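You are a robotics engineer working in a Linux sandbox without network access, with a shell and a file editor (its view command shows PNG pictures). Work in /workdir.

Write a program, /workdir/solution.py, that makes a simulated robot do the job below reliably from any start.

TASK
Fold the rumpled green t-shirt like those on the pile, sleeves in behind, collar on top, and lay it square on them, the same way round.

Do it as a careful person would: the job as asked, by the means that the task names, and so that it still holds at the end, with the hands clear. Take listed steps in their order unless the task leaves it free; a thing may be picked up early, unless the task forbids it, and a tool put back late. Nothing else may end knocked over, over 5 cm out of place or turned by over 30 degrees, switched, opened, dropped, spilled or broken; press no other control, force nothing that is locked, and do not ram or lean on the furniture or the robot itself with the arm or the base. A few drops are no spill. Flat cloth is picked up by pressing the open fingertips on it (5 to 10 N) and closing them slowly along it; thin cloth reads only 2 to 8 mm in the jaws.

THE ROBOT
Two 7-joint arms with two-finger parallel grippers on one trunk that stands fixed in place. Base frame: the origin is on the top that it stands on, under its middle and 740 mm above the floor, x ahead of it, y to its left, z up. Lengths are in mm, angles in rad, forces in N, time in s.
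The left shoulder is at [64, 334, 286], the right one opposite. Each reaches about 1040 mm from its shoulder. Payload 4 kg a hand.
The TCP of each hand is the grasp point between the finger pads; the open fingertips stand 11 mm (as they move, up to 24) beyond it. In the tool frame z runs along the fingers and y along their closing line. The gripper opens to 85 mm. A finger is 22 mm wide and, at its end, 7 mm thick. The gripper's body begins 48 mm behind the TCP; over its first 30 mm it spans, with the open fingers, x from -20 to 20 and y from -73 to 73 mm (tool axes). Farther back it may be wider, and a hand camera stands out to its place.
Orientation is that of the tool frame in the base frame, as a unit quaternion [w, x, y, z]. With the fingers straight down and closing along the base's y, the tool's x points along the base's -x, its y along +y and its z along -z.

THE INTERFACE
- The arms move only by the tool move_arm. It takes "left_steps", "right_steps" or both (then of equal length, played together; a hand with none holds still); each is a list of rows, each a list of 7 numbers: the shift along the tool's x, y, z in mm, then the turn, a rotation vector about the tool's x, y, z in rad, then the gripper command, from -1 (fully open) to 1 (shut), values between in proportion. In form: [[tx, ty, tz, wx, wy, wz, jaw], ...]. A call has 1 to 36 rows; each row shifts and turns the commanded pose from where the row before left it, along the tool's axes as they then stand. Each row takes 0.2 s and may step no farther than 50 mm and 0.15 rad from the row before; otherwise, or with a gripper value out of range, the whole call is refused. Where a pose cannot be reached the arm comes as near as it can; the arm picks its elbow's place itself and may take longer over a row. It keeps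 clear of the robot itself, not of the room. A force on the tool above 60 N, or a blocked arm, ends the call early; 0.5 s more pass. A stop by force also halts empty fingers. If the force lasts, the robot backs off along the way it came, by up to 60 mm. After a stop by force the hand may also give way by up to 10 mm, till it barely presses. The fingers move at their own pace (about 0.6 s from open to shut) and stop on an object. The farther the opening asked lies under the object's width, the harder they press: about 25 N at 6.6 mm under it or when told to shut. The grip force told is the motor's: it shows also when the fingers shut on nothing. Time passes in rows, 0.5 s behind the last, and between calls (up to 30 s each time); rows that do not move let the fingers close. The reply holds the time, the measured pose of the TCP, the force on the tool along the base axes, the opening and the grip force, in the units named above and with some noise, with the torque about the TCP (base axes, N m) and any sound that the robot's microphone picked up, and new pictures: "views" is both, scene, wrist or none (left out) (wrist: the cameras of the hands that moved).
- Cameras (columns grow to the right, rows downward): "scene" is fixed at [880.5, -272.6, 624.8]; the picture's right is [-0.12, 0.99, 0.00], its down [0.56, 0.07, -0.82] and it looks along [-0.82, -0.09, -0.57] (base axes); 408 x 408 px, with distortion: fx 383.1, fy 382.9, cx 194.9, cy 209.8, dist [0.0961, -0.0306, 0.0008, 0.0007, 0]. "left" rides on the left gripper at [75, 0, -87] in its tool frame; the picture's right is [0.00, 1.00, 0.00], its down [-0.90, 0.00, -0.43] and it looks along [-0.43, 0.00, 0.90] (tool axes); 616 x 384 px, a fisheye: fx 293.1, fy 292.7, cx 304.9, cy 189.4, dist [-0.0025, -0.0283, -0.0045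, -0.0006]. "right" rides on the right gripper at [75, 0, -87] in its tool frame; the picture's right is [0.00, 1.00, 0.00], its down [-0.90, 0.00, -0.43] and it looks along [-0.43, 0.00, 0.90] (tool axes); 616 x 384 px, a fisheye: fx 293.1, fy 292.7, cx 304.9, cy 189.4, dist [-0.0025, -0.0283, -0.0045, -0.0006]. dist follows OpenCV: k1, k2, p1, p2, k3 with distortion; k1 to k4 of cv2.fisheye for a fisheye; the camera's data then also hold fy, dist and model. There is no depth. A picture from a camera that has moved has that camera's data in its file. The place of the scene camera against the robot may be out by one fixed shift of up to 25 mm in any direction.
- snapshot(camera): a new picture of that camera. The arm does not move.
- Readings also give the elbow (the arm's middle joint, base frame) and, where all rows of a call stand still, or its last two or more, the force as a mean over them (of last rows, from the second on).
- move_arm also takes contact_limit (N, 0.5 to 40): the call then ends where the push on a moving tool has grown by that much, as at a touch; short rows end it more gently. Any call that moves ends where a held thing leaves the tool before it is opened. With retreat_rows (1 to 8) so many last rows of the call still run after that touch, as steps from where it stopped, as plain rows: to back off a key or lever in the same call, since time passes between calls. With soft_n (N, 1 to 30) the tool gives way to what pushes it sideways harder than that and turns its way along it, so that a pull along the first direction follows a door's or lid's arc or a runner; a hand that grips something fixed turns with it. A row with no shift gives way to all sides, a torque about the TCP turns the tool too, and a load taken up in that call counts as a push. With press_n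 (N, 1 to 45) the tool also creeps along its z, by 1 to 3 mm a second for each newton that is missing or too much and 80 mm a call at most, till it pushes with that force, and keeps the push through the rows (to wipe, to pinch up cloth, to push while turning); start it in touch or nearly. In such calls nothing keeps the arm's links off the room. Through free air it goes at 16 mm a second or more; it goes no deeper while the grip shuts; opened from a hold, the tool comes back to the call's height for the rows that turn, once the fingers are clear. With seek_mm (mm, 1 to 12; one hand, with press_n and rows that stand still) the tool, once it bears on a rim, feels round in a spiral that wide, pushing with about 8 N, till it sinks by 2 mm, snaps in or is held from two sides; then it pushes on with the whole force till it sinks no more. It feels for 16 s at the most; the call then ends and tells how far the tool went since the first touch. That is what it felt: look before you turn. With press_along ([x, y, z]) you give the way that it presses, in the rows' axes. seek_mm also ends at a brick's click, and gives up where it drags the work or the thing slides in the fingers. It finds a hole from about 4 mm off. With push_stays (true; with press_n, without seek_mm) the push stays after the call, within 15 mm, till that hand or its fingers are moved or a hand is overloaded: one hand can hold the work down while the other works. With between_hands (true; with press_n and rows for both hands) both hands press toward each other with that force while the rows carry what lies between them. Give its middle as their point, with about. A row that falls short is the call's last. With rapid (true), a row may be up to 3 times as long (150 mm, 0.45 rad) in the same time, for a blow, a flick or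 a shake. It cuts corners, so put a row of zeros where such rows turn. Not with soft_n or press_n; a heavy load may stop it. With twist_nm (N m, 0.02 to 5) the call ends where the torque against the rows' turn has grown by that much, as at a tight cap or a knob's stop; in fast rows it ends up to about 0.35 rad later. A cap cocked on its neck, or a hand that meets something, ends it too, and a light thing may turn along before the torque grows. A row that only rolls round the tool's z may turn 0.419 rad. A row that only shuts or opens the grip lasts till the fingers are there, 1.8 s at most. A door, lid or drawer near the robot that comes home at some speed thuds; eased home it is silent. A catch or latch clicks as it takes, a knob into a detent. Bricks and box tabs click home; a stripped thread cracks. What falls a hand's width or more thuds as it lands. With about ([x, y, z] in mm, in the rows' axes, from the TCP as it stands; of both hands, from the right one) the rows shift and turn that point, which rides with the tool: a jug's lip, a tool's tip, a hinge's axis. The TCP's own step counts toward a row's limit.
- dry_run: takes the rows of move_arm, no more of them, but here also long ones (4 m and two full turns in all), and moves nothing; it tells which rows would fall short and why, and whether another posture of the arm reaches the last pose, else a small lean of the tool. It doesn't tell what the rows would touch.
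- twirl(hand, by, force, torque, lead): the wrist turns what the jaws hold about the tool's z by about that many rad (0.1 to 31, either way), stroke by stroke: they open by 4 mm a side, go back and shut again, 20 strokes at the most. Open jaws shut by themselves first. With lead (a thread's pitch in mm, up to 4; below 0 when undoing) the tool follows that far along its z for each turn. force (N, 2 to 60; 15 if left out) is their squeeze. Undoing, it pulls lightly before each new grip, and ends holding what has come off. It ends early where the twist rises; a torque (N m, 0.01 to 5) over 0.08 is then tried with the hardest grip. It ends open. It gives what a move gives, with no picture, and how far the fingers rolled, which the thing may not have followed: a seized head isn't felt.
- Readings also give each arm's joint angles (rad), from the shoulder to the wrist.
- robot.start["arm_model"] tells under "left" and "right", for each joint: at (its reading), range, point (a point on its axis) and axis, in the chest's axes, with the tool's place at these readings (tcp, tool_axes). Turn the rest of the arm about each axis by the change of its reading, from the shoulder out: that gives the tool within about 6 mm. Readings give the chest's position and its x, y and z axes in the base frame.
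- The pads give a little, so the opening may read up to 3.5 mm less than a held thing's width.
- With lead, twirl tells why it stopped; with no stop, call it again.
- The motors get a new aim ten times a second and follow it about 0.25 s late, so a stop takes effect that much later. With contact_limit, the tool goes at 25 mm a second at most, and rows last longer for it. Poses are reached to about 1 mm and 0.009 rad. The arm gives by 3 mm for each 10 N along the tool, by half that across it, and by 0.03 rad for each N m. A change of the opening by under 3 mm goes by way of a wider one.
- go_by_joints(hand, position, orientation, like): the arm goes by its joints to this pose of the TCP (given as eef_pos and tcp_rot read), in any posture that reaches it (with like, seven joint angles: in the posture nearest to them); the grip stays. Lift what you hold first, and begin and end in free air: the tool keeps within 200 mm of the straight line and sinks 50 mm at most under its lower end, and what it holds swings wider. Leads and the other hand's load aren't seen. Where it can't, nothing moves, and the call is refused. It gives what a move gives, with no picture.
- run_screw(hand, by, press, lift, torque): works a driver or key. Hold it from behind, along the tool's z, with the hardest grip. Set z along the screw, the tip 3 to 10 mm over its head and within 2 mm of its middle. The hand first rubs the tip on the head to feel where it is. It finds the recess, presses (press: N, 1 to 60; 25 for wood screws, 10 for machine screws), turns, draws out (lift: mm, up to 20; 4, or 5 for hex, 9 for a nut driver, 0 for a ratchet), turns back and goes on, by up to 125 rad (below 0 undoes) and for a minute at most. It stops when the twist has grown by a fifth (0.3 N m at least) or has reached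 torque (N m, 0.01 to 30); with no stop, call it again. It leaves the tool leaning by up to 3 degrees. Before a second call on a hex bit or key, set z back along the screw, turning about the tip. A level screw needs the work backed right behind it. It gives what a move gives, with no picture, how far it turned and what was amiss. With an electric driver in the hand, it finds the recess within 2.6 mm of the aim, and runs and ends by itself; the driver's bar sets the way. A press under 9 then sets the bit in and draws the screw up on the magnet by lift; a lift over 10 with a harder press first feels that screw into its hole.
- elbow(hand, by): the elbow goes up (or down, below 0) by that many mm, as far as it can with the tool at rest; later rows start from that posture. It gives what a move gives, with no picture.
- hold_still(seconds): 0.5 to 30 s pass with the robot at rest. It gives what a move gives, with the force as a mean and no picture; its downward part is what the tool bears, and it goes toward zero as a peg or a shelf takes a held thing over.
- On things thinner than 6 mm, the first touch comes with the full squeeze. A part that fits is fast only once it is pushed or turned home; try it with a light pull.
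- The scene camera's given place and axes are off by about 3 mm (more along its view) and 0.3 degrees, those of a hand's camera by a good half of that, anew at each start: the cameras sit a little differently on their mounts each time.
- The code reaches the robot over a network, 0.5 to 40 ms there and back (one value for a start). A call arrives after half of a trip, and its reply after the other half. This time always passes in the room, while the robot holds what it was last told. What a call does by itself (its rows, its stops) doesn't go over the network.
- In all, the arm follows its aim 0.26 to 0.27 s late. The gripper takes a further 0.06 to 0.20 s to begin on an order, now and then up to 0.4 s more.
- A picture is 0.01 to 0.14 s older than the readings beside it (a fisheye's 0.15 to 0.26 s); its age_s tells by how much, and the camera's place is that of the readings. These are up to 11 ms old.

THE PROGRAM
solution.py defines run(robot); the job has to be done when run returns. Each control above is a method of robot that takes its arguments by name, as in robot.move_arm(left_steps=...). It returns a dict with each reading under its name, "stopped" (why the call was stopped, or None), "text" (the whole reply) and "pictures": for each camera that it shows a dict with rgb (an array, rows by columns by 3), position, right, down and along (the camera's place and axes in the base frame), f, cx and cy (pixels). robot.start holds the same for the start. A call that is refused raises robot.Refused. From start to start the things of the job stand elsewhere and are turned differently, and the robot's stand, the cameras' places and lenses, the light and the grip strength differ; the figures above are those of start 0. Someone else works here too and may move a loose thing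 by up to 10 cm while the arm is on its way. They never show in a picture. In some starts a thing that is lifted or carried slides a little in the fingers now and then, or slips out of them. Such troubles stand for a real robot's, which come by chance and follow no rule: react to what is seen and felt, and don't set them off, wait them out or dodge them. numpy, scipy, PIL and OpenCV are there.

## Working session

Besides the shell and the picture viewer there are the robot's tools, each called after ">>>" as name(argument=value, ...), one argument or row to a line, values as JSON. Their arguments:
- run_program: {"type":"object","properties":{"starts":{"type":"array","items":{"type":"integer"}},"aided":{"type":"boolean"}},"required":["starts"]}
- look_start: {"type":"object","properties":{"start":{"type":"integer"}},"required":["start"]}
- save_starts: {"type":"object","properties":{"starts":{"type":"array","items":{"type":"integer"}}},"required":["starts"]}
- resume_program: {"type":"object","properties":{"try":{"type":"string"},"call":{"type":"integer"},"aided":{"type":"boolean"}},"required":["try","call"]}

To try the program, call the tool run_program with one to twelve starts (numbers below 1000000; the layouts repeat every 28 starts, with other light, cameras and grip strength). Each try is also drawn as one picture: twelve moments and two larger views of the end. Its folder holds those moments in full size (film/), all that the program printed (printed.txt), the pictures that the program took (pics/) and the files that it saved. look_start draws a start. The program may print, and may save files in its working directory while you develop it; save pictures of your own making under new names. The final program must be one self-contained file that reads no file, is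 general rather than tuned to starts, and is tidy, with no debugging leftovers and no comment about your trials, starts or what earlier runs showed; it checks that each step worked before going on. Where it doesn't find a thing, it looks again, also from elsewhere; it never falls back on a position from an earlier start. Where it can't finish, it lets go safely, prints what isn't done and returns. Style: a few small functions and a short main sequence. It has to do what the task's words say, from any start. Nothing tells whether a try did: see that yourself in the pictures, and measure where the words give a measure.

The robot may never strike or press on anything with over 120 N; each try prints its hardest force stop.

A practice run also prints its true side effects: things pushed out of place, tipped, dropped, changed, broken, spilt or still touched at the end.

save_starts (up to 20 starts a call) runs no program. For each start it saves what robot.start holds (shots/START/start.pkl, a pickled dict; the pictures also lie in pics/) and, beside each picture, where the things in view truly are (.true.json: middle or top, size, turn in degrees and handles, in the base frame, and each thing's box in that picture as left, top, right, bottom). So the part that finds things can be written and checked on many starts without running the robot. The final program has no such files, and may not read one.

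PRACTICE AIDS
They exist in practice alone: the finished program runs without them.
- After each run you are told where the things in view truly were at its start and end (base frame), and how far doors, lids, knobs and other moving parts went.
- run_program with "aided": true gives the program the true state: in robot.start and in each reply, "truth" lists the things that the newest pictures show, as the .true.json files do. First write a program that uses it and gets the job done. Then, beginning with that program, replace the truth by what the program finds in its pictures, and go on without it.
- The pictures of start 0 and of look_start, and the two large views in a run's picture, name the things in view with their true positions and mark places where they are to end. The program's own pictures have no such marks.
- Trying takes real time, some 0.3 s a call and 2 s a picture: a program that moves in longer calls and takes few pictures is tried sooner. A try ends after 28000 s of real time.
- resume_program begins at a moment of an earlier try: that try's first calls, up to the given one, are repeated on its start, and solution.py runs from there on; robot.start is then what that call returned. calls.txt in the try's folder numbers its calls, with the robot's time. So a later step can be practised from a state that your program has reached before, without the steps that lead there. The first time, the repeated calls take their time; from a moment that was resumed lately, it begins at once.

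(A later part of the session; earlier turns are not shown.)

```bash
cd /workdir; sed -n 1,420p dev/main.py
```

```text
"""Spread a rumpled t-shirt, fold it like those on the pile and lay it on them."""
from collections import namedtuple
from contextlib import suppress
from itertools import permutations

import cv2
import numpy as np
from scipy import ndimage
from scipy.spatial.transform import Rotation

HANDS = ("left", "right")
SIDE = {"left": 1, "right": -1}
SHOULDER = {"left": np.array([60.0, 330.0, 286.0]), "right": np.array([60.0, -330.0, 286.0])}
UPPER_ARM, FOREARM, HAND, TIP = 421.0, 314.0, 334.0, 24.0
CAMERA = np.array([75.0, 0.0, -120.0])
EASY_CAMERA = {"left": -0.7, "right": 0.5}
X, Y, Z = np.eye(3)

CELL = 2.0
CORNER = np.array([-100.0, -900.0])
GRID = CORNER + CELL * np.stack(np.mgrid[:400, :900], -1)

# The shirt's outline, measured along it from the hem and across it from its middle.
HALF_OUTLINE = np.array([(0, 160), (268, 154), (260, 190), (338, 240), (378, 192), (404, 138), (434, 51)], float)
SHIRT_LENGTH, PRINT_PLACE = 434.0, (305.0, 0.0)
PILE_HEIGHT, PILE_SIZE = 42.0, (185.0, 218.0)
APART = 0.13
MOST_STEPS = 32

Packet = namedtuple("Packet", "middle toward_collar size patch print")


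class Grip(namedtuple("Grip", "point way opening tilt")):
    """The fingers close along `way`; with a tilt the inner one stays on `point` and the outer one sweeps an edge in."""

    @property
    def start(self):
        return self.point + self.way * (self.opening / 2 if self.tilt else 0)

    def within(self, front):
        """The grip, drawn back until both fingers stand on the table."""
        over = self.start[0] + self.opening / 2 * self.way[0] + 4 - front
        return self._replace(point=self.point - max(over, 0) * X[:2])


class Trouble(Exception):
    """A step did not work; the hands let go and the shirt is looked at anew."""


# Geometry

def unit(v):
    return np.asarray(v, float) / max(np.linalg.norm(v), 1e-9)


def at(xy, z):
    return np.array([xy[0], xy[1], z], float)


def turn(axis, angle):
    return Rotation.from_rotvec(unit(axis) * angle).as_matrix()


def heading(angle):
    return np.array([np.cos(angle), np.sin(angle)])


def angle_of(v):
    return np.arctan2(v[1], v[0])


def wrap(angle):
    return (angle + np.pi) % (2 * np.pi) - np.pi


def farthest(points, origin):
    return points[np.argmax(np.linalg.norm(points - origin, axis=1))]


def down(camera=0.0):
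    """Fingers straight down, with the hand camera standing out toward this heading."""
    return turn(Z, camera) @ np.diag([1.0, -1.0, -1.0])


def easy_camera(hand, way):
    """Of the two headings of the hand camera with which the fingers close along `way`, the one that suits the wrist."""
    return EASY_CAMERA[hand] + wrap(2 * (angle_of(way) + np.pi / 2 - EASY_CAMERA[hand])) / 2


def leaned(rot, toward, angle):
    """The orientation with the hand's body leaned over in a level direction."""
    return turn(np.cross(Z, at(toward, 0)), angle) @ rot


def posture(hand, pos, rot):
    """The joint angles for this pose with the elbow straight over the line from shoulder to wrist."""
    v = pos - HAND * rot[:, 2] - SHOULDER[hand]
    bend = np.arccos(np.clip((v @ v - UPPER_ARM ** 2 - FOREARM ** 2) / (2 * UPPER_ARM * FOREARM), -1, 1))
    pitch = np.arctan2(np.hypot(*v[:2]), v[2]) - np.arctan2(FOREARM * np.sin(bend), UPPER_ARM + FOREARM * np.cos(bend))
    wrist = (turn(Z, angle_of(v)) @ turn(Y, pitch + bend)).T @ rot @ turn(Z, np.pi)
    roll, flex, spin = Rotation.from_matrix(wrist).as_euler("ZYZ")
    if abs(roll) > np.pi / 2:
        roll, flex, spin = wrap(roll + np.pi), -flex, wrap(spin + np.pi)
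    return np.array([-SIDE[hand] * angle_of(v), pitch, 0, bend, SIDE[hand] * roll, flex, SIDE[hand] * spin])


def strain(hand, pos, rot):
    """By how much this pose overtaxes elbow and wrist, or brings the arm near the mast or the other arm's foot."""
    wrist, foot = pos - HAND * rot[:, 2], SHOULDER[hand] * (1, -1, 1)
    arm = np.vstack([np.linspace(SHOULDER[hand], wrist, 16), np.linspace(wrist, pos - 130 * rot[:, 2], 6)])
    reach, camera = np.linalg.norm(wrist - SHOULDER[hand]), pos + rot @ CAMERA - foot
    return np.clip([3 * (reach - 724), 3 * (270 - reach), 500 * (abs(posture(hand, pos, rot)[5]) - 1.9),
                    105 - np.hypot(*arm.T[:2]).min(), 135 - np.hypot(*(arm - foot).T[:2]).min(),
                    118 - np.linalg.norm(np.maximum(camera, (-999, -999, 0)))], 0, None).sum()


def x_off_feet(y, room):
    """The least x at which a place at this y has that much room from both arms' feet."""
    x, side = SHOULDER["left"][:2]
    return x + np.sqrt(np.clip(room ** 2 - (np.abs(y) - side) ** 2, 0, None)) - 999 * (np.abs(np.abs(y) - side) > room)


def reachable(hand, pos, rot):
    """The orientation, leaned as little as the arm needs: back for far places, forward for near ones."""
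    best, near = (strain(hand, pos, rot), rot), np.linalg.norm(pos - HAND * rot[:, 2] - SHOULDER[hand]) < 280
    ways = np.linspace(unit((pos - SHOULDER[hand])[:2]) * (1 if near else -1), (1, 0), 6)
    for angle in np.arange(0.02, 1.3, 0.02):
        if 25 * angle > best[0]:
            break
        for way in ways:
            option = leaned(rot, way, angle)
            cost = 25 * angle * (1 + near * abs(way[1])) + strain(hand, pos, option)
            best = (cost, option) if cost < best[0] else best
    return best[1]


# Moving

class Arms:
    """Straight-line moves of one or both hands; a position is that of the shut fingers' tips."""

    def __init__(self, robot):
        self.robot = robot
        self.state = robot.start
        self.opening = {h: 85.0 for h in HANDS}
        self.wish = {h: self.rot(h) for h in HANDS}

    def pos(self, hand):
        return np.array(self.state[hand + "_eef_pos"], float) + TIP * self.rot(hand)[:, 2]

    def rot(self, hand):
        return Rotation.from_quat(np.roll(self.state[hand + "_tcp_rot"], -1)).as_matrix()

    def width(self, hand):
        return self.state[hand + "_gripper_width"]

    def holding(self):
        return [h for h in HANDS if self.opening[h] == 0 and self.width(h) > 0.8]

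    def pose_for(self, hand, pos):
        """The pose here that is nearest to the wished orientation, without winding the last joint to its end."""
        pos = np.array([max(pos[0], x_off_feet(pos[1], 102)), pos[1], pos[2]])
        rot, now = reachable(hand, pos, self.wish[hand]), self.state[hand + "_joint angles"][6]
        spin = now + wrap(posture(hand, pos, rot)[6] - now)
        return pos, rot @ turn(Z, SIDE[hand] * (np.clip(spin, -2.85, 2.85) - spin))

    def rows(self, legs, hold):
        """The rows for these legs. Each maps hands to (position, orientation, opening); None stays as it is."""
        hands = [h for h in HANDS if any(h in leg for leg in legs)]
        now = {h: (self.pos(h), self.rot(h), self.opening[h]) for h in hands}
        rows = {h: [] for h in hands}
        for leg in legs:
            goal, count = dict(now), leg.get("rows", 1)
            for h in set(leg) & set(HANDS):
                pos, rot, opening = (*leg[h], None, None)[:3]
                self.wish[h] = self.wish[h] if rot is None else rot
                self.opening[h] = self.opening[h] if opening is None else opening
                pose = now[h][:2] if pos is None else self.pose_for(h, pos)
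                goal[h] = (*pose, self.opening[h])
                count = max(count, np.linalg.norm(pose[0] - now[h][0]) / leg.get("step", 46),
                            Rotation.from_matrix(now[h][1].T @ pose[1]).magnitude() / 0.148)
            count = int(np.ceil(count))
            for h in hands:
                (p, r, w), (q, s, v) = now[h], goal[h]
                spin = Rotation.from_matrix(r.T @ s).as_rotvec() / count
                swing = TIP * (Z - Rotation.from_rotvec(spin).apply(Z))
                for i in range(count):
                    shift = (r @ Rotation.from_rotvec(spin * i).as_matrix()).T @ (q - p) / count + swing
                    rows[h].append([*shift, *spin, 1 - 2 * (w + (v - w) * (i + 1) / count) / 85])
            now = goal
        return {h: np.array(rows[h] + [[0] * 6 + rows[h][-1][6:]] * hold) for h in hands}

    def go(self, *legs, hold=0, **options):
        """Plays the legs; a stop that was not asked for is trouble."""
        rows = self.rows(legs, hold)
        for i in range(0, max(map(len, rows.values())), 36):
            try:
                self.state = self.robot.move_arm(**{h + "_steps": rows[h][i:i + 36].tolist() for h in rows}, **options)
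            except self.robot.Refused as refusal:
                raise Trouble(refusal) from None
            if "contact_limit" in options:
                break
            if self.state["stopped"] or "out of reach" in self.state["text"]:
                raise Trouble(self.state["stopped"] or "a place was out of reach")

    def carry(self, *legs, **options):
        """Like go, and checks that the cloth is still in the fingers."""
        self.go(*legs, **options)
        if len(self.holding()) < sum(self.opening[h] == 0 for h in HANDS):
            raise Trouble("the cloth slipped out of the fingers")

    def travel(self, poses):
        """Takes the empty hands through free air to these (position, orientation), by their joints."""
        def room(order):
            first, second = order[0], order[-1]
            return min(np.linalg.norm(np.linspace(self.pos(a), poses[a][0], 20)[:, :2] - b[:2], axis=1).min()
                       for a, b in ((first, self.pos(second)), (second, poses[first][0])))

        for order in sorted(permutations(poses), key=room, reverse=True):
            try:
                for hand in order:
                    pos, self.wish[hand] = np.array(poses[hand][0], float), poses[hand][1]
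                    rot = reachable(hand, pos, self.wish[hand])
                    self.state = self.robot.go_by_joints(
                        hand=hand, position=(pos - TIP * rot[:, 2]).tolist(), like=posture(hand, pos, rot).tolist(),
                        orientation=np.roll(Rotation.from_matrix(rot).as_quat(), 1).tolist())
                    if self.state["stopped"]:
                        raise Trouble(self.state["stopped"])
                return
            except self.robot.Refused:
                continue
        raise Trouble("the arms are in each other's way")


def press_and_shut(arms, grips, level, apart, force):
    """Presses the open fingers on the cloth and closes them slowly."""
    arms.go({h: (at(g.start, level + 50), None, g.opening) for h, g in grips.items()},
            {h: (at(g.start, level + 5 + g.tilt * g.opening / 2 + 11 * apart),) for h, g in grips.items()})
    shut = {h: (arms.pos(h) + at(g.point - g.start, -g.tilt * g.opening / 4), None, 0) for h, g in grips.items()}
    arms.go({**{h: (None,) for h in grips}, "rows": 4}, {**shut, "rows": 8}, hold=1, press_n=force)


def pinch(arms, grips, apart=0.0, level=0.0, least=0.8):
    """Pinches up cloth that is at least this thick; `apart` leans the hands away from each other."""
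    middle = np.mean([grip.point for grip in grips.values()], axis=0)
    rots = {h: leaned(down(easy_camera(h, g.way)), g.way, g.tilt) for h, g in grips.items()}
    arms.travel({h: (at(g.start, level + 110), leaned(rots[h], g.point - middle, apart)) for h, g in grips.items()})
    for force in (8, 10):
        press_and_shut(arms, grips, level, apart, force)
        grips = {h: g for h, g in grips.items() if arms.width(h) < least}
        if not grips:
            return
        arms.go({h: (None, None, 20) for h in grips}, hold=1)
        arms.go({h: (arms.pos(h) + 35 * Z,) for h in grips})
    raise Trouble("the fingers caught too little cloth")


def release(arms, wipe):
    """Opens the fingers, strokes the held end down and lifts the hands."""
    hands = [h for h in HANDS if arms.opening[h] == 0]
    arms.go({h: (None, None, 26) for h in hands}, hold=1)
    arms.go({h: (arms.pos(h) + at(wipe, 6),) for h in hands}, {h: (arms.pos(h) + at(wipe, 90),) for h in hands})


# Seeing

def pixels(picture, points):
    """Where points of the base frame lie in a hand camera's picture, and whether they can be seen."""
    d = points - picture["position"]
    x, y, z = d @ picture["right"], d @ picture["down"], d @ picture["along"]
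    r = np.hypot(x, y) + 1e-9
    theta = np.arctan2(r, z)
    scale = theta * np.polyval([*picture["dist"][3::-1], 1], theta ** 2) / r
    x, y = x * scale, y * scale
    u, v = picture["f"] * x + picture["cx"], picture["fy"] * y + picture["cy"]
    rows, cols = picture["rgb"].shape[:2]
    fingers = ((y > 0.09) & (np.abs(x) > 0.29)) | (y > 0.53)
    seen = (theta < 1.0) & (u > 1) & (u < cols - 2) & (v > 1) & (v < rows - 2) & ~fingers
    return u.astype(np.float32), v.astype(np.float32), seen


class View:
    """The plane at height z seen from above, each cell taken from the nearest camera that shows it."""

    def __init__(self, pictures, z=5.0):
        points = np.dstack([GRID, np.full(GRID.shape[:2], z)])
        self.rgb = np.zeros(points.shape, np.uint8)
        nearest = np.full(points.shape[:2], np.inf)
        for picture in pictures:
            u, v, seen = pixels(picture, points)
            distance = np.linalg.norm(points - picture["position"], axis=-1)
            take = seen & (distance < nearest)
            self.rgb[take] = cv2.remap(np.ascontiguousarray(picture["rgb"]), u, v, cv2.INTER_LINEAR)[take]
            nearest[take] = distance[take]
        self.seen = np.isfinite(nearest)
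        r, g, b = np.moveaxis(np.log(cv2.GaussianBlur(self.rgb, (0, 0), 0.7) + 6.0), -1, 0)
        self.yellow = 2 * g - r - b
        green = ndimage.binary_opening((g - r > 0.1) & (g - b > 0.03) & self.seen)
        if not green.any():
            raise Trouble("no green cloth is in view")
        self.pale = ndimage.binary_opening((np.minimum(r, b) > np.median(g[green]) - 0.05) & (g - r > -0.12) & ~green)
        self.cloth = ndimage.binary_fill_holes(ndimage.binary_closing(green, iterations=2))

    def patches(self, without=False):
        """The pieces of green cloth, largest first."""
        labels, count = ndimage.label(self.cloth & ~np.asarray(without))
        found = [labels == i for i in range(1, count + 1) if area(labels == i) > 8000]
        return sorted(found, key=area, reverse=True)

    def print_on(self, patch):
        """The places within a patch that show the pale print."""
        return GRID[self.pale & (depth_in(patch) > 10)]


def area(patch):
    return np.count_nonzero(patch) * CELL ** 2


def sample(image, points):
    cells = np.clip(np.rint((points - CORNER) / CELL).astype(int), 0, np.array(image.shape[:2]) - 1)
    return image[cells[..., 0], cells[..., 1]]


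def depth_in(patch):
    """How far each cell lies inside the patch's rim; below zero outside."""
    return CELL * (ndimage.distance_transform_edt(patch) - ndimage.distance_transform_edt(~patch))


def resampled(polygon, step):
    closed = np.vstack([polygon, polygon[:1]])
    run_ = np.r_[0, np.cumsum(np.linalg.norm(np.diff(closed, axis=0), axis=1))]
    return np.stack([np.interp(np.arange(0, run_[-1], step), run_, closed[:, i]) for i in (0, 1)], -1)


def rim(patch):
    """Evenly spaced points around a patch."""
    contour = max(cv2.findContours(patch.astype(np.uint8), cv2.RETR_EXTERNAL, cv2.CHAIN_APPROX_NONE)[0], key=len)
    return resampled(ndimage.gaussian_filter1d(CORNER + CELL * contour[:, 0, ::-1], 1.0, axis=0, mode="wrap"), 2.0)


def first_rise(profile, places):
    """The place at which the table's colour first gives way to a yellower one."""
    known = np.isfinite(profile)
    profile, places = ndimage.median_filter(profile[known], 5), places[known]
    rise = np.array([profile[i + 2:i + 12].min() - np.median(profile[i - 12:i - 2]) for i in range(12, len(profile) - 12)])
    if not len(rise) or rise.max() < 0.1:
        raise Trouble("the table's edges are not in view")
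    first = np.argmax(rise > max(0.1, 0.5 * rise.max()))
    return places[12 + first + int(np.argmax(np.gradient(profile)[12 + first:24 + first]))]


def table_edges(view):
    """The x of the table's front edge and the y of the wall at its right end."""
    bare = np.ma.array(view.yellow, mask=~view.seen | ndimage.binary_dilation(view.cloth, iterations=8))
    x, y = GRID[:, 0, 0], GRID[0, :, 1]
    front = first_rise(np.ma.median(bare[x > 250][:, np.abs(y - 50) < 300], axis=1).filled(np.nan), x[x > 250])
    rows = bare[(x > 180) & (x < front - 10)][:, y < -250]
    return front, first_rise(np.ma.median(rows, axis=0).filled(np.nan)[::-1], y[y < -250][::-1])


def packets(view):
    """The folded shirts in view that lie print up, the one that shows most of its print first."""
    found = []
    for patch in view.patches():
        pale = view.print_on(patch)
        if 25000 < area(patch) < 70000 and len(pale) * CELL ** 2 > 400:
            middle, size, degrees = cv2.minAreaRect(GRID[patch].astype(np.float32))
            along = heading(np.radians(degrees) + (np.pi / 2 if size[0] < size[1] else 0))
            along *= np.sign((middle - pale.mean(0)) @ along) or 1
            found.append(Packet(np.array(middle), along, np.sort(size), patch, pale))
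    return sorted(found, key=lambda packet: -len(packet.print))


def outline(folds):
    """The outline of the shirt with none, the near one or both of its sides folded in."""
    points = np.vstack([HALF_OUTLINE, HALF_OUTLINE[::-1] * (1, -1)])
    points[:, 1] = np.clip(points[:, 1], -90 if folds > 0 else -999, 90 if folds > 1 else 999)
    return resampled(points, 12.0)


def axes(angle):
    """The directions along and across a shirt; across is away from the robot when the collar is to its left."""
    return np.array([heading(angle), heading(angle - np.pi / 2)])


class Shirt:
    """The shirt as it lies: its patch, and the pose in which its outline best follows the patch's rim."""

    def __init__(self, view, patch, folds, front):
        self.patch, self.rim, self.depth, self.front = patch, rim(patch), depth_in(patch), front
        self.print = view.print_on(patch)
        self.face_up = len(self.print) * CELL ** 2 > 800
        self.misses = np.minimum(np.abs(self.depth), 20) + 0.1 * np.clip(self.depth, 0, 100)
        self.misses[(GRID[..., 0] > front) & (self.misses > 12)] = 12
        self.outline = outline(folds)
        angles = np.pi / 2 + np.arange(-0.6, 0.61, 0.1) if folds else np.arange(0, 6.28, 0.1)
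        coarse = sorted((self.fit(GRID[patch].mean(0), a, 96, 8) for a in angles), key=lambda c: c[0])[:6]
        fine = (self.fit(p, a + d, 10, 2) for _, a, p in coarse for d in np.arange(-0.06, 0.07, 0.015))
        self.miss, self.angle, centre = min(fine, key=lambda c: c[0])
        self.along, self.across = axes(self.angle)
        self.origin = centre - self.outline.mean(0) @ axes(self.angle)
        places = self.origin + self.outline @ axes(self.angle)
        v, u = self.outline.T
        misses = np.minimum(np.abs(sample(self.depth, places)), np.where(places[:, 0] < front, 40, 8))
        self.side_miss, self.hem_miss = misses[(u > 30) & (v > 30)].mean(), misses[(v < 5) & (u > -90)].mean()

    def fit(self, centre, angle, reach, step):
        middle = self.outline.mean(0)
        shifts = centre + np.stack(np.mgrid[-reach:reach + 1:step, -reach:reach + 1:step], -1).reshape(-1, 2)
        costs = sample(self.misses, shifts[:, None] + (self.outline - middle) @ axes(angle)).mean(1)
        if self.face_up:
            off = np.linalg.norm(shifts + (PRINT_PLACE - middle) @ axes(angle) - self.print.mean(0), axis=1)
            costs += 0.05 * np.clip(off - 35, 0, 200)
        return costs.min(), angle, shifts[costs.argmin()]

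    def lies_ready(self):
        """Whether it lies spread and face up, with its collar to the robot's left."""
        spread = self.side_miss < 9 and self.hem_miss < 16 and area(self.patch) > 115000
        return spread and self.face_up and self.along[1] > 0.9
```

```bash
cd /workdir; sed -n 420,831p dev/main.py
```

```text
    def lies_folded(self, slack):
        """Whether it lies face down and follows the folded outline."""
        return not self.face_up and max(self.miss / 9.5, self.side_miss / 10, self.hem_miss / 18) < slack

    def place(self, v, u):
        return self.origin + v * self.along + u * self.across

    def local(self, points):
        return (points - self.origin) @ axes(self.angle).T

    def ends(self, u):
        """Where the cloth begins and ends along the line at this distance from its middle."""
        return self.span(1, u)

    def sides(self, v):
        """Where the cloth begins and ends across the line at this distance from its hem."""
        return self.span(0, v)

    def span(self, axis, value):
        points = self.local(GRID[self.patch])
        found = points[np.abs(points[:, axis] - value) < 6, 1 - axis]
        if not len(found):
            raise Trouble("the shirt does not lie as its outline says")
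        return found.min(), found.max()

    def nearest(self, point, depth):
        """The nearest place that is this deep in the cloth and on the table."""
        unfit = (self.depth < depth) | (GRID[..., 0] > self.front - 34)
        return GRID[self.patch][np.argmin((np.linalg.norm(GRID - point, axis=-1) + 999 * unfit)[self.patch])]

    def corner(self, tip, depth=34):
        """A grip on a corner or lobe of the rim."""
        near = GRID[self.patch & (np.linalg.norm(GRID - tip, axis=-1) < 60)]
        way = unit(tip - near.mean(0))
        return Grip(tip - depth * way, way, depth + 10, 0.1)


class Table:
    """The table's edges, the pile, and the free place where the shirt is worked."""

    def __init__(self, pictures):
        self.front, self.wall = table_edges(View(pictures))
        self.near = max(self.front - 350, 75.0)
        found = packets(View(pictures, PILE_HEIGHT))
        if not found:
            raise Trouble("the pile is not in view")
        self.set_pile(found[0])
        self.covered = False

    def set_pile(self, pile):
        self.pile, self.taken = pile, ndimage.binary_dilation(pile.patch, iterations=12)
        self.end = min(GRID[pile.patch][:, 1].min() - 80, 230.0)
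        self.y = max(min(-60.0, self.end - 220), self.wall + 340)

    def clear_of_edges(self, points):
        """Those of the points at which the fingers find the table under them."""
        x, y = points.T
        points = points[(x > x_off_feet(y, 105)) & (x < self.front - 18) & (y < self.end + 45)]
        if not len(points):
            raise Trouble("no part of the shirt lies on the free place")
        return points

    def follow_pile(self, pictures):
        """Notes where the pile is now, if it can be seen bare."""
        for pile in packets(View(pictures, PILE_HEIGHT)):
            if np.linalg.norm(pile.middle - self.pile.middle) < 130 and np.abs(pile.size - PILE_SIZE).max() < 30:
                self.set_pile(pile)
                return True
        return False


def look(arms, left, right):
    """Pictures from both hands, held high over these two y."""
    rot = leaned(down(), X, 0.12)
    arms.travel({"left": ((440, left, 400), rot), "right": ((440, right, 400), rot)})
    arms.go({h: (None, None, 85) for h in HANDS}, hold=1, views="wrist")
    return [arms.state["pictures"][h] for h in HANDS]


def survey(arms):
    """Brings the hands away from the table's ends, unwinding the wrists, and looks over the whole table."""
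    arms.go({h: ((420, 200 * SIDE[h], 380), arms.rot(h) @ turn(Z, -0.7 * SIDE[h] * arms.state[h + "_joint angles"][6]))
             for h in HANDS})
    for places in ((300, -150), (450, -250), (150, -200)):
        try:
            return Table(look(arms, *places))
        except Trouble as trouble:
            print("Looking again:", trouble)
    raise Trouble("the table and the pile were not found")


def look_at_pile(arms, table):
    y = table.pile.middle[1]
    return look(arms, y, min(y - 300, 0))[:1]


def find_shirt(arms, table):
    """A view of the free place and the shirt's patch in it; no patch if the shirt is not there."""
    for y in (table.y, table.y + 120):
        pictures = look(arms, y + 150, y - 150)
        table.follow_pile(pictures)
        view = View(pictures)
        patches = [p for p in view.patches(without=table.taken) if GRID[p][:, 1].mean() < table.end + 50]
        if patches:
            return view, patches[0]
    return view, None


# Spreading

def make_room(arms, table, hand, y):
    """Takes the other hand out of the way of this one, which is to work at this y."""
    if hand == "right":
        swing = np.clip((y - 20) / 300, -0.3, 1.2)
        arms.travel({"left": (at(SHOULDER["left"][:2] + 420 * heading(swing), 400), down(swing))})
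    else:
        arms.travel({"right": ((440, np.clip(y - 320, table.wall + 150, 0), 400), down())})


def draw_out(arms, table, hand, side=1):
    """Lifts the held shirt high and draws it out along the free place, to the left (1) or to the right (-1)."""
    x, y, z = arms.pos(hand)
    right_end = max(table.end - 550, table.wall + 150) if hand == "right" else table.y
    begin, end = (right_end, table.end) if side > 0 else (table.end - 40, right_end)
    arms.carry({hand: ((min(x + 30, table.front), y, min(z + 150, 450)),)}, {hand: ((450, (y + begin) / 2, 420),)},
               {hand: ((450, begin, 500), down())})
    arms.travel({hand: ((table.front - 80, begin, 500), down())})
    arms.carry({hand: ((table.front - 180, end, 14),)})
    release(arms, (0, 20 * side))


def drag_out(arms, table, shirt, away_from, side=1):
    """Draws the shirt out by the tip that lies farthest from a point, which frees what is tucked in."""
    make_room(arms, table, "right", table.end)
    pinch(arms, {"right": shirt.corner(farthest(table.clear_of_edges(shirt.rim), away_from))})
    draw_out(arms, table, "right", side)


def drag_back(arms, table, shirt, away_from):
    """Draws the shirt out to the right by a corner of its hem, so that the opposite sleeve trails."""
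    drag_out(arms, table, shirt, away_from, -1)


def take_back(arms, table, attempt):
    """Draws a shirt that lies badly on or beside the pile back to the free place."""
    view = View(look_at_pile(arms, table), PILE_HEIGHT / 2)
    points = [GRID.reshape(-1, 2)[np.argmax(depth_in(patch))] for patch in view.patches(without=table.taken)[:1]]
    points += [table.pile.middle] * table.covered
    if not points:
        raise Trouble("the shirt is not in view")
    point = points[attempt % len(points)]
    make_room(arms, table, "left", table.y)
    arms.travel({"left": (at(point, 160), down())})
    arms.go({"left": (at(point, 90), None, 60)})
    arms.go({"left": (at(point, 0),), "step": 5}, contact_limit=3)
    level = arms.pos("left")[2]
    arms.go({"left": (at(point, level + 110),)})
    pinch(arms, {"left": Grip(point, Y[:2], 60, 0)}, level=level)
    draw_out(arms, table, "left")


def lay_inward(arms, table, left_x, right_x, y):
    """Lifts the shirt between both hands, draws its top edge taut and lays it in over the table's edge."""
    span = np.linalg.norm(arms.pos("left") - arms.pos("right")) - 10

    def both(x, z, skew=0):
        return {h: ((x + s * skew / 2, y + s * span / 2, z),) for h, s in zip(HANDS, (1, -1))}

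    arms.carry({h: (arms.pos(h) + (10, -4 * SIDE[h], 100),) for h in HANDS}, both(table.front - 30, 380))
    span += 200
    arms.carry({**both(table.front - 30, 380), "step": 3}, contact_limit=2)
    span = np.linalg.norm(arms.pos("left") - arms.pos("right")) - 4
    x, skew = (left_x + right_x) / 2, left_x - right_x
    span = np.sqrt(span ** 2 - skew ** 2)
    arms.carry(both(table.front + 35, 370, skew), both(table.front + 35, 200, skew),
               both(table.front - 130, 75, skew), both(x, 12, skew))


def open_out(arms, table, shirt):
    """Spreads the drawn-out shirt between its two ends, which are a sleeve and the opposite corner of the hem."""
    points = table.clear_of_edges(shirt.rim)
    corner = farthest(points, (table.front - 180, table.end))
    pinch(arms, {"left": shirt.corner(farthest(points, corner), 38), "right": shirt.corner(corner, 38)})
    x, between_feet = max(table.near + 10, 125), table.near < 115
    lay_inward(arms, table, x, x + 45, min(table.end - 220, 0) if between_feet else table.y)
    release(arms, (-15, 0))


def shift_grip(arms, table, shirt):
    """Spreads the shirt between its left end and its far corner, so that a flap rolled around its ends falls out."""
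    points = table.clear_of_edges(shirt.rim)
    left = farthest(points, farthest(points, (table.front - 180, table.end)))
    corner = points[np.argmax(points @ (1, 0.2) - 999 * (np.linalg.norm(points - left, axis=1) < 270))]
    pinch(arms, {"left": shirt.corner(left, 38), "right": shirt.corner(corner, 36)})
    lay_inward(arms, table, table.near + 10, table.near + 20, table.y)
    release(arms, (-20, 0))


def side_grips(table, shirt):
    """Grips on the far side: at the hem's corner and at the shoulder, or at the sleeve if the shoulder is tucked in."""
    points = table.clear_of_edges(shirt.rim)
    v, u = shirt.local(points).T
    corner = shirt.corner(points[np.argmax(u - 1.3 * v)], 36)
    shoulder = shirt.nearest(shirt.place(385, 140), 16)
    if np.linalg.norm(shoulder - shirt.place(385, 140)) > 70:
        return {"left": shirt.corner(points[np.argmax(u + 0.7 * v)], 38), "right": corner}
    return {"left": Grip(shoulder, shirt.across, 46, 0), "right": corner}


def turn_over(arms, table, shirt):
    """Lifts the shirt by its far side and lays it down again, flatter and on its other face."""
    pinch(arms, side_grips(table, shirt))
    lay_inward(arms, table, table.near + 15, table.near, table.y)
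    release(arms, (-25, 0))


# Folding

def fold_near_side(arms, table, shirt):
    """Lifts the face-up shirt on its far fold line, so that this side falls behind, and lays it face down."""
    collar = max((shirt.ends(u)[1], u) for u in range(20, 80, 4))[1]
    top, bottom = np.clip(collar + 49, 82, 104), shirt.sides(40)[1] - 46
    pinch(arms, {"left": Grip(shirt.place(shirt.ends(top)[1] - 16, top), shirt.across, 44, 0),
                 "right": Grip(shirt.place(shirt.ends(bottom)[0] + 34, bottom), -shirt.along, 44, 0.1)})
    x = max(table.front - 312, 95)
    lay_inward(arms, table, x, max(x + 10, 160), max(min(table.y, -160), table.wall + 310))
    release(arms, (-25, 0))


def fold_far_side(arms, table, shirt):
    """Lays the far side and its sleeve over the face-down shirt."""
    places = np.arange(40, 380, 20.0)
    near = np.polyfit(places, [shirt.sides(v)[0] for v in places], 1)
    hinge = shirt.place(0, np.polyval(near, 0) + 182)
    outward = axes(angle_of(shirt.place(420, np.polyval(near, 420) + 198) - hinge))[1]
    u = shirt.sides(40)[1]
    hem = Grip(shirt.place(shirt.ends(u - 20)[0] + 16, u - 28), shirt.across, 36, 0.1)
    points = shirt.local(shirt.rim)
    tip = shirt.corner(shirt.place(*points[np.argmax(points[:, 1] + 0.3 * points[:, 0])]))
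    grips = {"left": Grip(tip.point, shirt.across, 42, 0.08).within(table.front), "right": hem.within(table.front)}
    pinch(arms, grips)
    held, rots = {h: grip.point for h, grip in grips.items()}, dict(arms.wish)
    radius = {h: (held[h] - hinge) @ outward for h in HANDS}
    swing = {"left": 7 * shirt.along - radius["left"] * outward, "right": -radius["right"] * outward}
    arms.carry(*({"step": 30, **{h: (at(held[h] + swing[h] * (1 - np.cos(a)), 12 + 0.8 * radius[h] * np.sin(a)),
                                     leaned(rots[h], -outward, 0.08 * a)) for h in HANDS}}
                 for a in np.linspace(0.6, np.pi, 6)))
    release(arms, -50 * outward)


def leaning_pose(hand, pos, rot, way, lean):
    """The pose leaned this way, and farther if the wrist would else come too near its shoulder."""
    rots = [leaned(rot, way, angle) for angle in np.arange(lean, 0.8, 0.02)]
    return pos, next((r for r in rots if np.linalg.norm(pos - HAND * r[:, 2] - SHOULDER[hand]) > 271), rots[0])


def abreast(middle, angle, z, span, lean):
    """Both hands side by side across the heading, leaned toward it and a little apart."""
    along, across = axes(angle)
    return {h: leaning_pose(h, at(middle - SIDE[h] * across * span / 2, z),
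                            leaned(down(angle - np.pi / 2), -SIDE[h] * across, APART), along, lean) for h in HANDS}


def over(pile, s, z, span, lean=0.0):
    """Both hands abreast over the pile, `s` from its middle away from the collar and `z` above it."""
    return abreast(pile.middle - s * pile.toward_collar, angle_of(-pile.toward_collar), PILE_HEIGHT + z, span, lean)


def drape(arms, pile, middle, angle, span):
    """Lifts the strip by its shoulders, lays its hem half on the pile and the collar half back over it."""
    out = angle_of(-pile.toward_collar)
    arms.carry({**abreast(middle + (10, -10), angle, 80, span, 0.1), "step": 20},
               abreast(middle + (50, 20), angle, 250, span, 0.05), abreast(middle + (100, 70), angle - 0.4, 425, span, 0))
    places = np.linspace([*middle + (100, 70), angle - 0.4], [*pile.middle + 30 * heading(out), out], 4)[1:]
    arms.carry(*({**abreast(place[:2], place[2], 440, span, 0), "step": 30} for place in places))
    arms.carry({**over(pile, -70, 394, span), "step": 20}, hold=3)
    arms.carry(*({**over(pile, s, z, span), "step": 30} for s, z in ((-54, 368), (42, 277), (133, 190))))
    with suppress(Trouble):
        arms.carry(*({**over(pile, s, z, span, lean), "step": 30} for s, z, lean in ((80, 150, 0), (0, 85, 0), (-55, 24, 0.06))))


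def stroke_shoulders(arms, pile, span):
    """Lets go of the shoulders, strokes them down and lifts the hands; tells whether both got to the end."""
    end = over(pile, -105, 27, span, 0.25)
    arms.go({h: (None, None, 26) for h in HANDS}, hold=1)
    with suppress(Trouble):
        arms.go(end)
    reached = all(np.linalg.norm(arms.pos(h) - end[h][0]) < 18 for h in HANDS)
    arms.go(*[over(pile, -95, 70, span, 0.25)] * reached, over(pile, 0, 130, span))
    return reached


def pat_flat(arms, pile, stroke):
    """Pats the folded shirt flat with the open left hand, after stroking its collar down if need be."""
    def pose(s, z):
        out = -pile.toward_collar
        return {"left": leaning_pose("left", at(pile.middle + s * out, PILE_HEIGHT + z), down(angle_of(out)), out, 0)}

    arms.travel(pose(-20, 130))
    arms.go({"left": (None, None, 85)}, hold=1)
    if stroke:
        arms.go(*({**pose(s, z), "step": 30} for s, z in ((-35, 36), (-75, 22), (-112, 18), (-100, 60))))
    for s in (-82, -28, 26, 80):
        arms.go(pose(s, 50), {**pose(s, 8), "step": 22})
        arms.go({"left": (None,)}, hold=8, press_n=5, press_along=(-Z @ arms.rot("left")).tolist())
        arms.go(pose(s, 50))


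def lay_on_pile(arms, table, shirt):
    """Takes the folded strip by both shoulders and lays it, folded in half, on the pile."""
    if not table.follow_pile(look_at_pile(arms, table)):
        raise Trouble("the pile is not in view")
    middle, span = np.mean(shirt.sides(380)) + 4, 146
    lanes = {h: middle - SIDE[h] * span / 2 for h in HANDS}
    ends = {h: shirt.ends(lanes[h])[1] for h in HANDS}
    v = np.mean([*ends.values()]) - 52
    grips = {h: Grip(shirt.place(v, lanes[h]), shirt.along, np.clip(ends[h] - v + 12, 54, 76), 0.14) for h in HANDS}
    pinch(arms, grips, APART, least=3.4)
    table.covered = True
    drape(arms, table.pile, shirt.place(v, middle), shirt.angle, span - 5)
    stroked = stroke_shoulders(arms, table.pile, span - 5)
    make_room(arms, table, "left", table.pile.middle[1])
    with suppress(Trouble):
        pat_flat(arms, table.pile, not stroked)
    arms.go({"left": (at(arms.pos("left"), PILE_HEIGHT + 150),)})


def lies_square(arms, table, slack):
    """Whether the shirt keeps within the pile's outline, with its print on top and lying as the pile's own did."""
    def long_axis(points):
        return np.linalg.eigh(np.cov(points.T))[1][:, 1]

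    pile = table.pile
    place, inside = pile.print.mean(0) + 14 * pile.toward_collar, depth_in(pile.patch)
    return any(sample(inside, rim(top.patch)).min() > -28 * slack and len(top.print) > 0.7 * len(pile.print) / slack
               and np.linalg.norm(top.print.mean(0) - place) < 26 * slack
               and abs(long_axis(top.print) @ long_axis(pile.print)) > np.cos(0.19 * slack)
               for top in packets(View(look_at_pile(arms, table), PILE_HEIGHT + 20)))


# The job

def let_go(arms, table):
    """Opens and raises the hands; a shirt that hangs from one of them is first laid on the free place."""
    keep = [h for h in arms.holding() if arms.pos(h)[2] > 150 or arms.pos(h)[1] > table.end + 50][:1]
    free = [h for h in HANDS if h not in keep]
    with suppress(Trouble):
        arms.go({h: (None, None, 40) for h in free}, hold=1)
        arms.go({h: (at(arms.pos(h), max(arms.pos(h)[2], 130)),) for h in free})
    with suppress(Trouble):
        for hand in keep:
            make_room(arms, table, hand, max(table.end, arms.pos(hand)[1]) if hand == "right" else table.y)
            draw_out(arms, table, hand)


def next_step(arms, table, tried, troubles):
    """Looks at the shirt and returns the step that suits it as it lies, with what that step needs."""
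    view, patch = find_shirt(arms, table)
    if patch is None:
        return take_back, tried.count(take_back)
    last, stuck = tried[-1] if tried else None, troubles >= 2
    for folds in {fold_near_side: [1], fold_far_side: [2, 1], lay_on_pile: [2]}.get(last, []):
        shirt = Shirt(view, patch, folds, table.front)
        if shirt.lies_folded(0.85 + 0.15 * tried.count(fold_near_side)) and not stuck:
            return (fold_far_side if folds == 1 else lay_on_pile), shirt
    shirt = Shirt(view, patch, 0, table.front)
    if not stuck:
        if last in ([open_out] if troubles else [drag_out, drag_back]):
            return open_out, shirt
        if shirt.lies_ready():
            return fold_near_side, shirt
        span = np.linalg.norm(np.subtract(*(grip.point for grip in side_grips(table, shirt).values())))
        if area(patch) > 70000 and abs(wrap(shirt.angle - 2)) < 1.75 and 210 < span < 460 and tried[-5:] != [turn_over] * 5:
            return turn_over, shirt
        if last in (open_out, shift_grip) and tried[-2:] != [shift_grip] * 2:
            return shift_grip, shirt
        if area(patch) > 90000:
            return drag_back, shirt, shirt.place(SHIRT_LENGTH, 0)
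    count = tried.count(drag_out)
    return drag_out, shirt, GRID[patch].mean(0) - (330 if count else 30) * heading(1.6 * (1 - count))


def fold_and_lay(arms, table):
    """Works on the shirt, looking at it anew after every step, until it has been laid on the pile."""
    tried, troubles = [], 0
    while len(tried) < MOST_STEPS and troubles < 6:
        try:
            step, *needs = next_step(arms, table, tried, troubles)
            tried.append(step)
            step(arms, table, *needs)
            if step is lay_on_pile:
                return
            troubles = 0
        except Trouble as trouble:
            print("Looking again:", trouble)
            let_go(arms, table)
            troubles += 1
    raise Trouble("the shirt could not be folded and laid on the pile")


def run(robot):
    arms = Arms(robot)
    try:
        table = survey(arms)
        for slack in (1.0, 1.25, 1.5):
            fold_and_lay(arms, table)
            if lies_square(arms, table, slack):
                return print("Done: the shirt lies folded on the pile.")
        raise Trouble("the folded shirt does not lie square on the pile")
    except Trouble as trouble:
        print("Not done:", trouble)
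```

```bash
cd /workdir; python3 dev/ev.py /tmp/e.png runs/033_start{66,42,112,55}; python3 dev/ev.py /tmp/e2.png runs/033_start{36,82,76}; cat dev/dbg.py; cat dev/short.py
```

```text
033_start66 turn -5.1 pile print turn 0.3 print shift [-4. -3.] extent [[[-102.0, 105.0], [-87.0, 87.0]], [[-104.0, 108.0], [-87.0, 90.0]]] 1.03 overhang 8
033_start42 turn 5.0 pile print turn 0.0 print shift [ 8. -4.] extent [[[-102.0, 104.0], [-90.0, 89.0]], [[-96.0, 108.0], [-92.0, 88.0]]] 0.97 overhang 6
033_start112 turn -3.1 pile print turn 0.3 print shift [-33.  13.] extent [[[-102.0, 105.0], [-88.0, 88.0]], [[-134.0, 111.0], [-86.0, 95.0]]] 0.90 overhang 36
033_start55 turn 9.5 pile print turn 0.9 print shift [5. 3.] extent [[[-101.0, 104.0], [-89.0, 89.0]], [[-106.0, 108.0], [-95.0, 91.0]]] 0.96 overhang 14
033_start36 turn 1.5 pile print turn -0.8 print shift [-11. -11.] extent [[[-102.0, 107.0], [-89.0, 87.0]], [[-106.0, 115.0], [-85.0, 88.0]]] 0.93 overhang 10
033_start82 turn -1.8 pile print turn -0.5 print shift [-17.   6.] extent [[[-105.0, 107.0], [-87.0, 88.0]], [[-113.0, 117.0], [-99.0, 88.0]]] 1.04 overhang 16
033_start76 turn -1.3 pile print turn -0.3 print shift [1. 9.] extent [[[-102.0, 105.0], [-87.0, 87.0]], [[-93.0, 111.0], [-79.0, 114.0]]] 1.00 overhang 30


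# ---- development hooks ----
import time as _time, os as _os, pickle as _pickle, traceback as _tb
np.set_printoptions(precision=1, suppress=True, linewidth=200)
_START = int(_os.path.basename(_os.getcwd()).split('start')[-1]) if 'start' in _os.path.basename(_os.getcwd()) else -1
class _Spy:
    def __init__(self, robot):
        self._r = robot; self.start = robot.start; self.Refused = robot.Refused; self.log = open('moves.txt', 'w'); self.n = 0; self.clock = robot.start['clock']
    def __getattr__(self, name):
        def call(**kw):
            t = _time.time()
            if name == 'move_arm' and 'views' not in kw:
                st = _D.get('step')
                if 'contact_limit' in kw: kw['views'] = 'scene'
                elif st == 'lay_on_pile' and (kw.get('left_steps') or [[0]])[-1][-1] > -0.9: kw['views'] = 'both'
                elif st == 'fold_far_side' and 'press_n' not in kw and (kw.get('left_steps') or [[0]])[-1][-1] > 0.9: kw['views'] = 'both'
            try:
                s = getattr(self._r, name)(**kw)
            except self._r.Refused as e:
                self.n += 1; print('  REFUSED', self.n, name, kw.get('hand'), kw.get('position'), e); raise
            self.n += 1; self.clock = s.get('clock', self.clock)
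            if name != 'snapshot':
                hs = [h for h in HANDS if h + '_steps' in kw or kw.get('hand') == h]
                line = '%d %s %s rt%.0f t%.1f %s ' % (self.n, name[:5], len(kw.get('left_steps', kw.get('right_steps', []))), _time.time() - t, s['clock'], 'STOP ' + s['stopped'][:70] if s['stopped'] else '')
                line += ' '.join('%s %s w%.1f F%s q%s e%s' % (h[0], np.round(s[h + '_eef_pos']).astype(int), s[h + '_gripper_width'], np.array(s[h + '_ft_force']), np.array(s[h + '_joint angles']), np.round(s[h + '_elbow']).astype(int)) for h in hs)
                for l in s['text'].splitlines():
                    if 'out of reach' in l or 'sound' in l or 'heard' in l or 'slip' in l:
                        line += '\n   ! ' + l; print('  !', self.n, l)
                if max([np.linalg.norm(s[h + '_ft_force'][:2]) for h in HANDS]) > 7: print('  FORCE', self.n, [np.array(s[h + '_ft_force']) for h in HANDS])
                if s['stopped'] and 'as much as was asked' not in s['stopped']: print('  STOP', self.n, s['stopped'])
                self.log.write(line + '\n'); self.log.flush()
            return s
        return call
_D = dict(n=0, im=None, spy=None, name='')
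def _px(p):
    return np.rint((np.asarray(p)[..., 1::-1] - CORNER[::-1]) / CELL * 2).astype(np.int32)
def _save():
    im, cy = _D['im'], _D['cy']
    c = int((cy - CORNER[1]) / CELL * 2); c = min(max(c, 380), im.shape[1] - 380)
    cv2.imwrite(_D['name'], im[80:660, c - 380:c + 380, ::-1])
def _new(view, name, cy):
    _D['n'] += 1
    _D.update(im=cv2.resize(view.rgb, None, fx=2, fy=2, interpolation=cv2.INTER_CUBIC), name='v%02d_%s.png' % (_D['n'], name), cy=cy)
_Shirt_init = Shirt.__init__
def _shirt_init(self, view, patch, folds, front=999):
    _Shirt_init(self, view, patch, folds, front)
    _new(view, 'shirt%d' % folds, GRID[patch].mean(0)[1])
    for p in _px(self.origin + self.outline @ axes(self.angle)): cv2.circle(_D['im'], tuple(map(int, p)), 1, (255, 0, 255), -1)
    _save()
    print('[%d] %s %.0fk miss %.1f/%.0f/%.0f ang %.0f print %d' % (_D['spy'].n, _D['name'][:-4], area(patch) / 1000, self.miss, self.side_miss, self.hem_miss, np.degrees(self.angle), len(self.print) * 4), end='')
Shirt.__init__ = _shirt_init
_packets = packets
def packets(view):
    ps = _packets(view); keep = dict(_D)
    if _D.get('quiet'): return ps
    _new(view, 'pile', ps[0].middle[1] if ps else 300)
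    for p in ps:
        cv2.polylines(_D['im'], [_px(cv2.boxPoints(cv2.minAreaRect(GRID[p.patch].astype(np.float32))))], True, (255, 0, 255), 1)
        print('[%d] %s' % (_D['spy'].n, _D['name'][:-4]), p.middle, 'out %.1f' % np.degrees(angle_of(-p.toward_collar)), p.size, 'print', p.print.mean(0), len(p.print) * 4)
    _save(); keep['n'] = _D['n']; _D.update(keep)
    return ps
_find_shirt = find_shirt
def find_shirt(arms, table):
    _D['quiet'] = True; was = table.pile.middle
    try: return _find_shirt(arms, table)
    finally:
        _D['quiet'] = False
        if np.linalg.norm(table.pile.middle - was) > 15: print('  pile followed to', table.pile.middle, table.pile.size)
_pinch = pinch
def pinch(arms, grips, *a, **k):
    if _D['im'] is not None:
        for h, g in grips.items():
            cv2.arrowedLine(_D['im'], tuple(map(int, _px(g.point - (0 if g.tilt else g.way * g.opening / 2)))), tuple(map(int, _px(g.point + g.way * g.opening * (1 if g.tilt else .5)))), (255, 0, 0) if h == 'left' else (0, 128, 255), 2)
        _save()
    try:
        return _pinch(arms, grips, *a, **k)
    finally:
        print('', ' '.join('%s(%.0f,%.0f) w%.1f' % (h[0], *g.point, arms.width(h)) for h, g in grips.items()))
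_pas = press_and_shut
def press_and_shut(arms, grips, level, apart, force):
    if force == 10: print(' AGAIN', {h: arms.width(h) for h in HANDS}, list(grips), end='')
    _pas(arms, grips, level, apart, force)
    if apart: print(' w', [arms.width(h) for h in HANDS], end='')
_next_step = next_step
def next_step(*a):
    s = _next_step(*a); _D['step'] = s[0].__name__; print('  ->', _D['step'], end=''); return s
_run = run
def run(robot):
    _D['spy'] = _Spy(robot)
    try:
        _run(_D['spy'])
    except Exception:
        print(_tb.format_exc()[-700:])

MOST_STEPS = 14
_lies_square = lies_square
def lies_square(arms, table, slack):
    print('SQUARE', _lies_square(arms, table, slack)); return True
```

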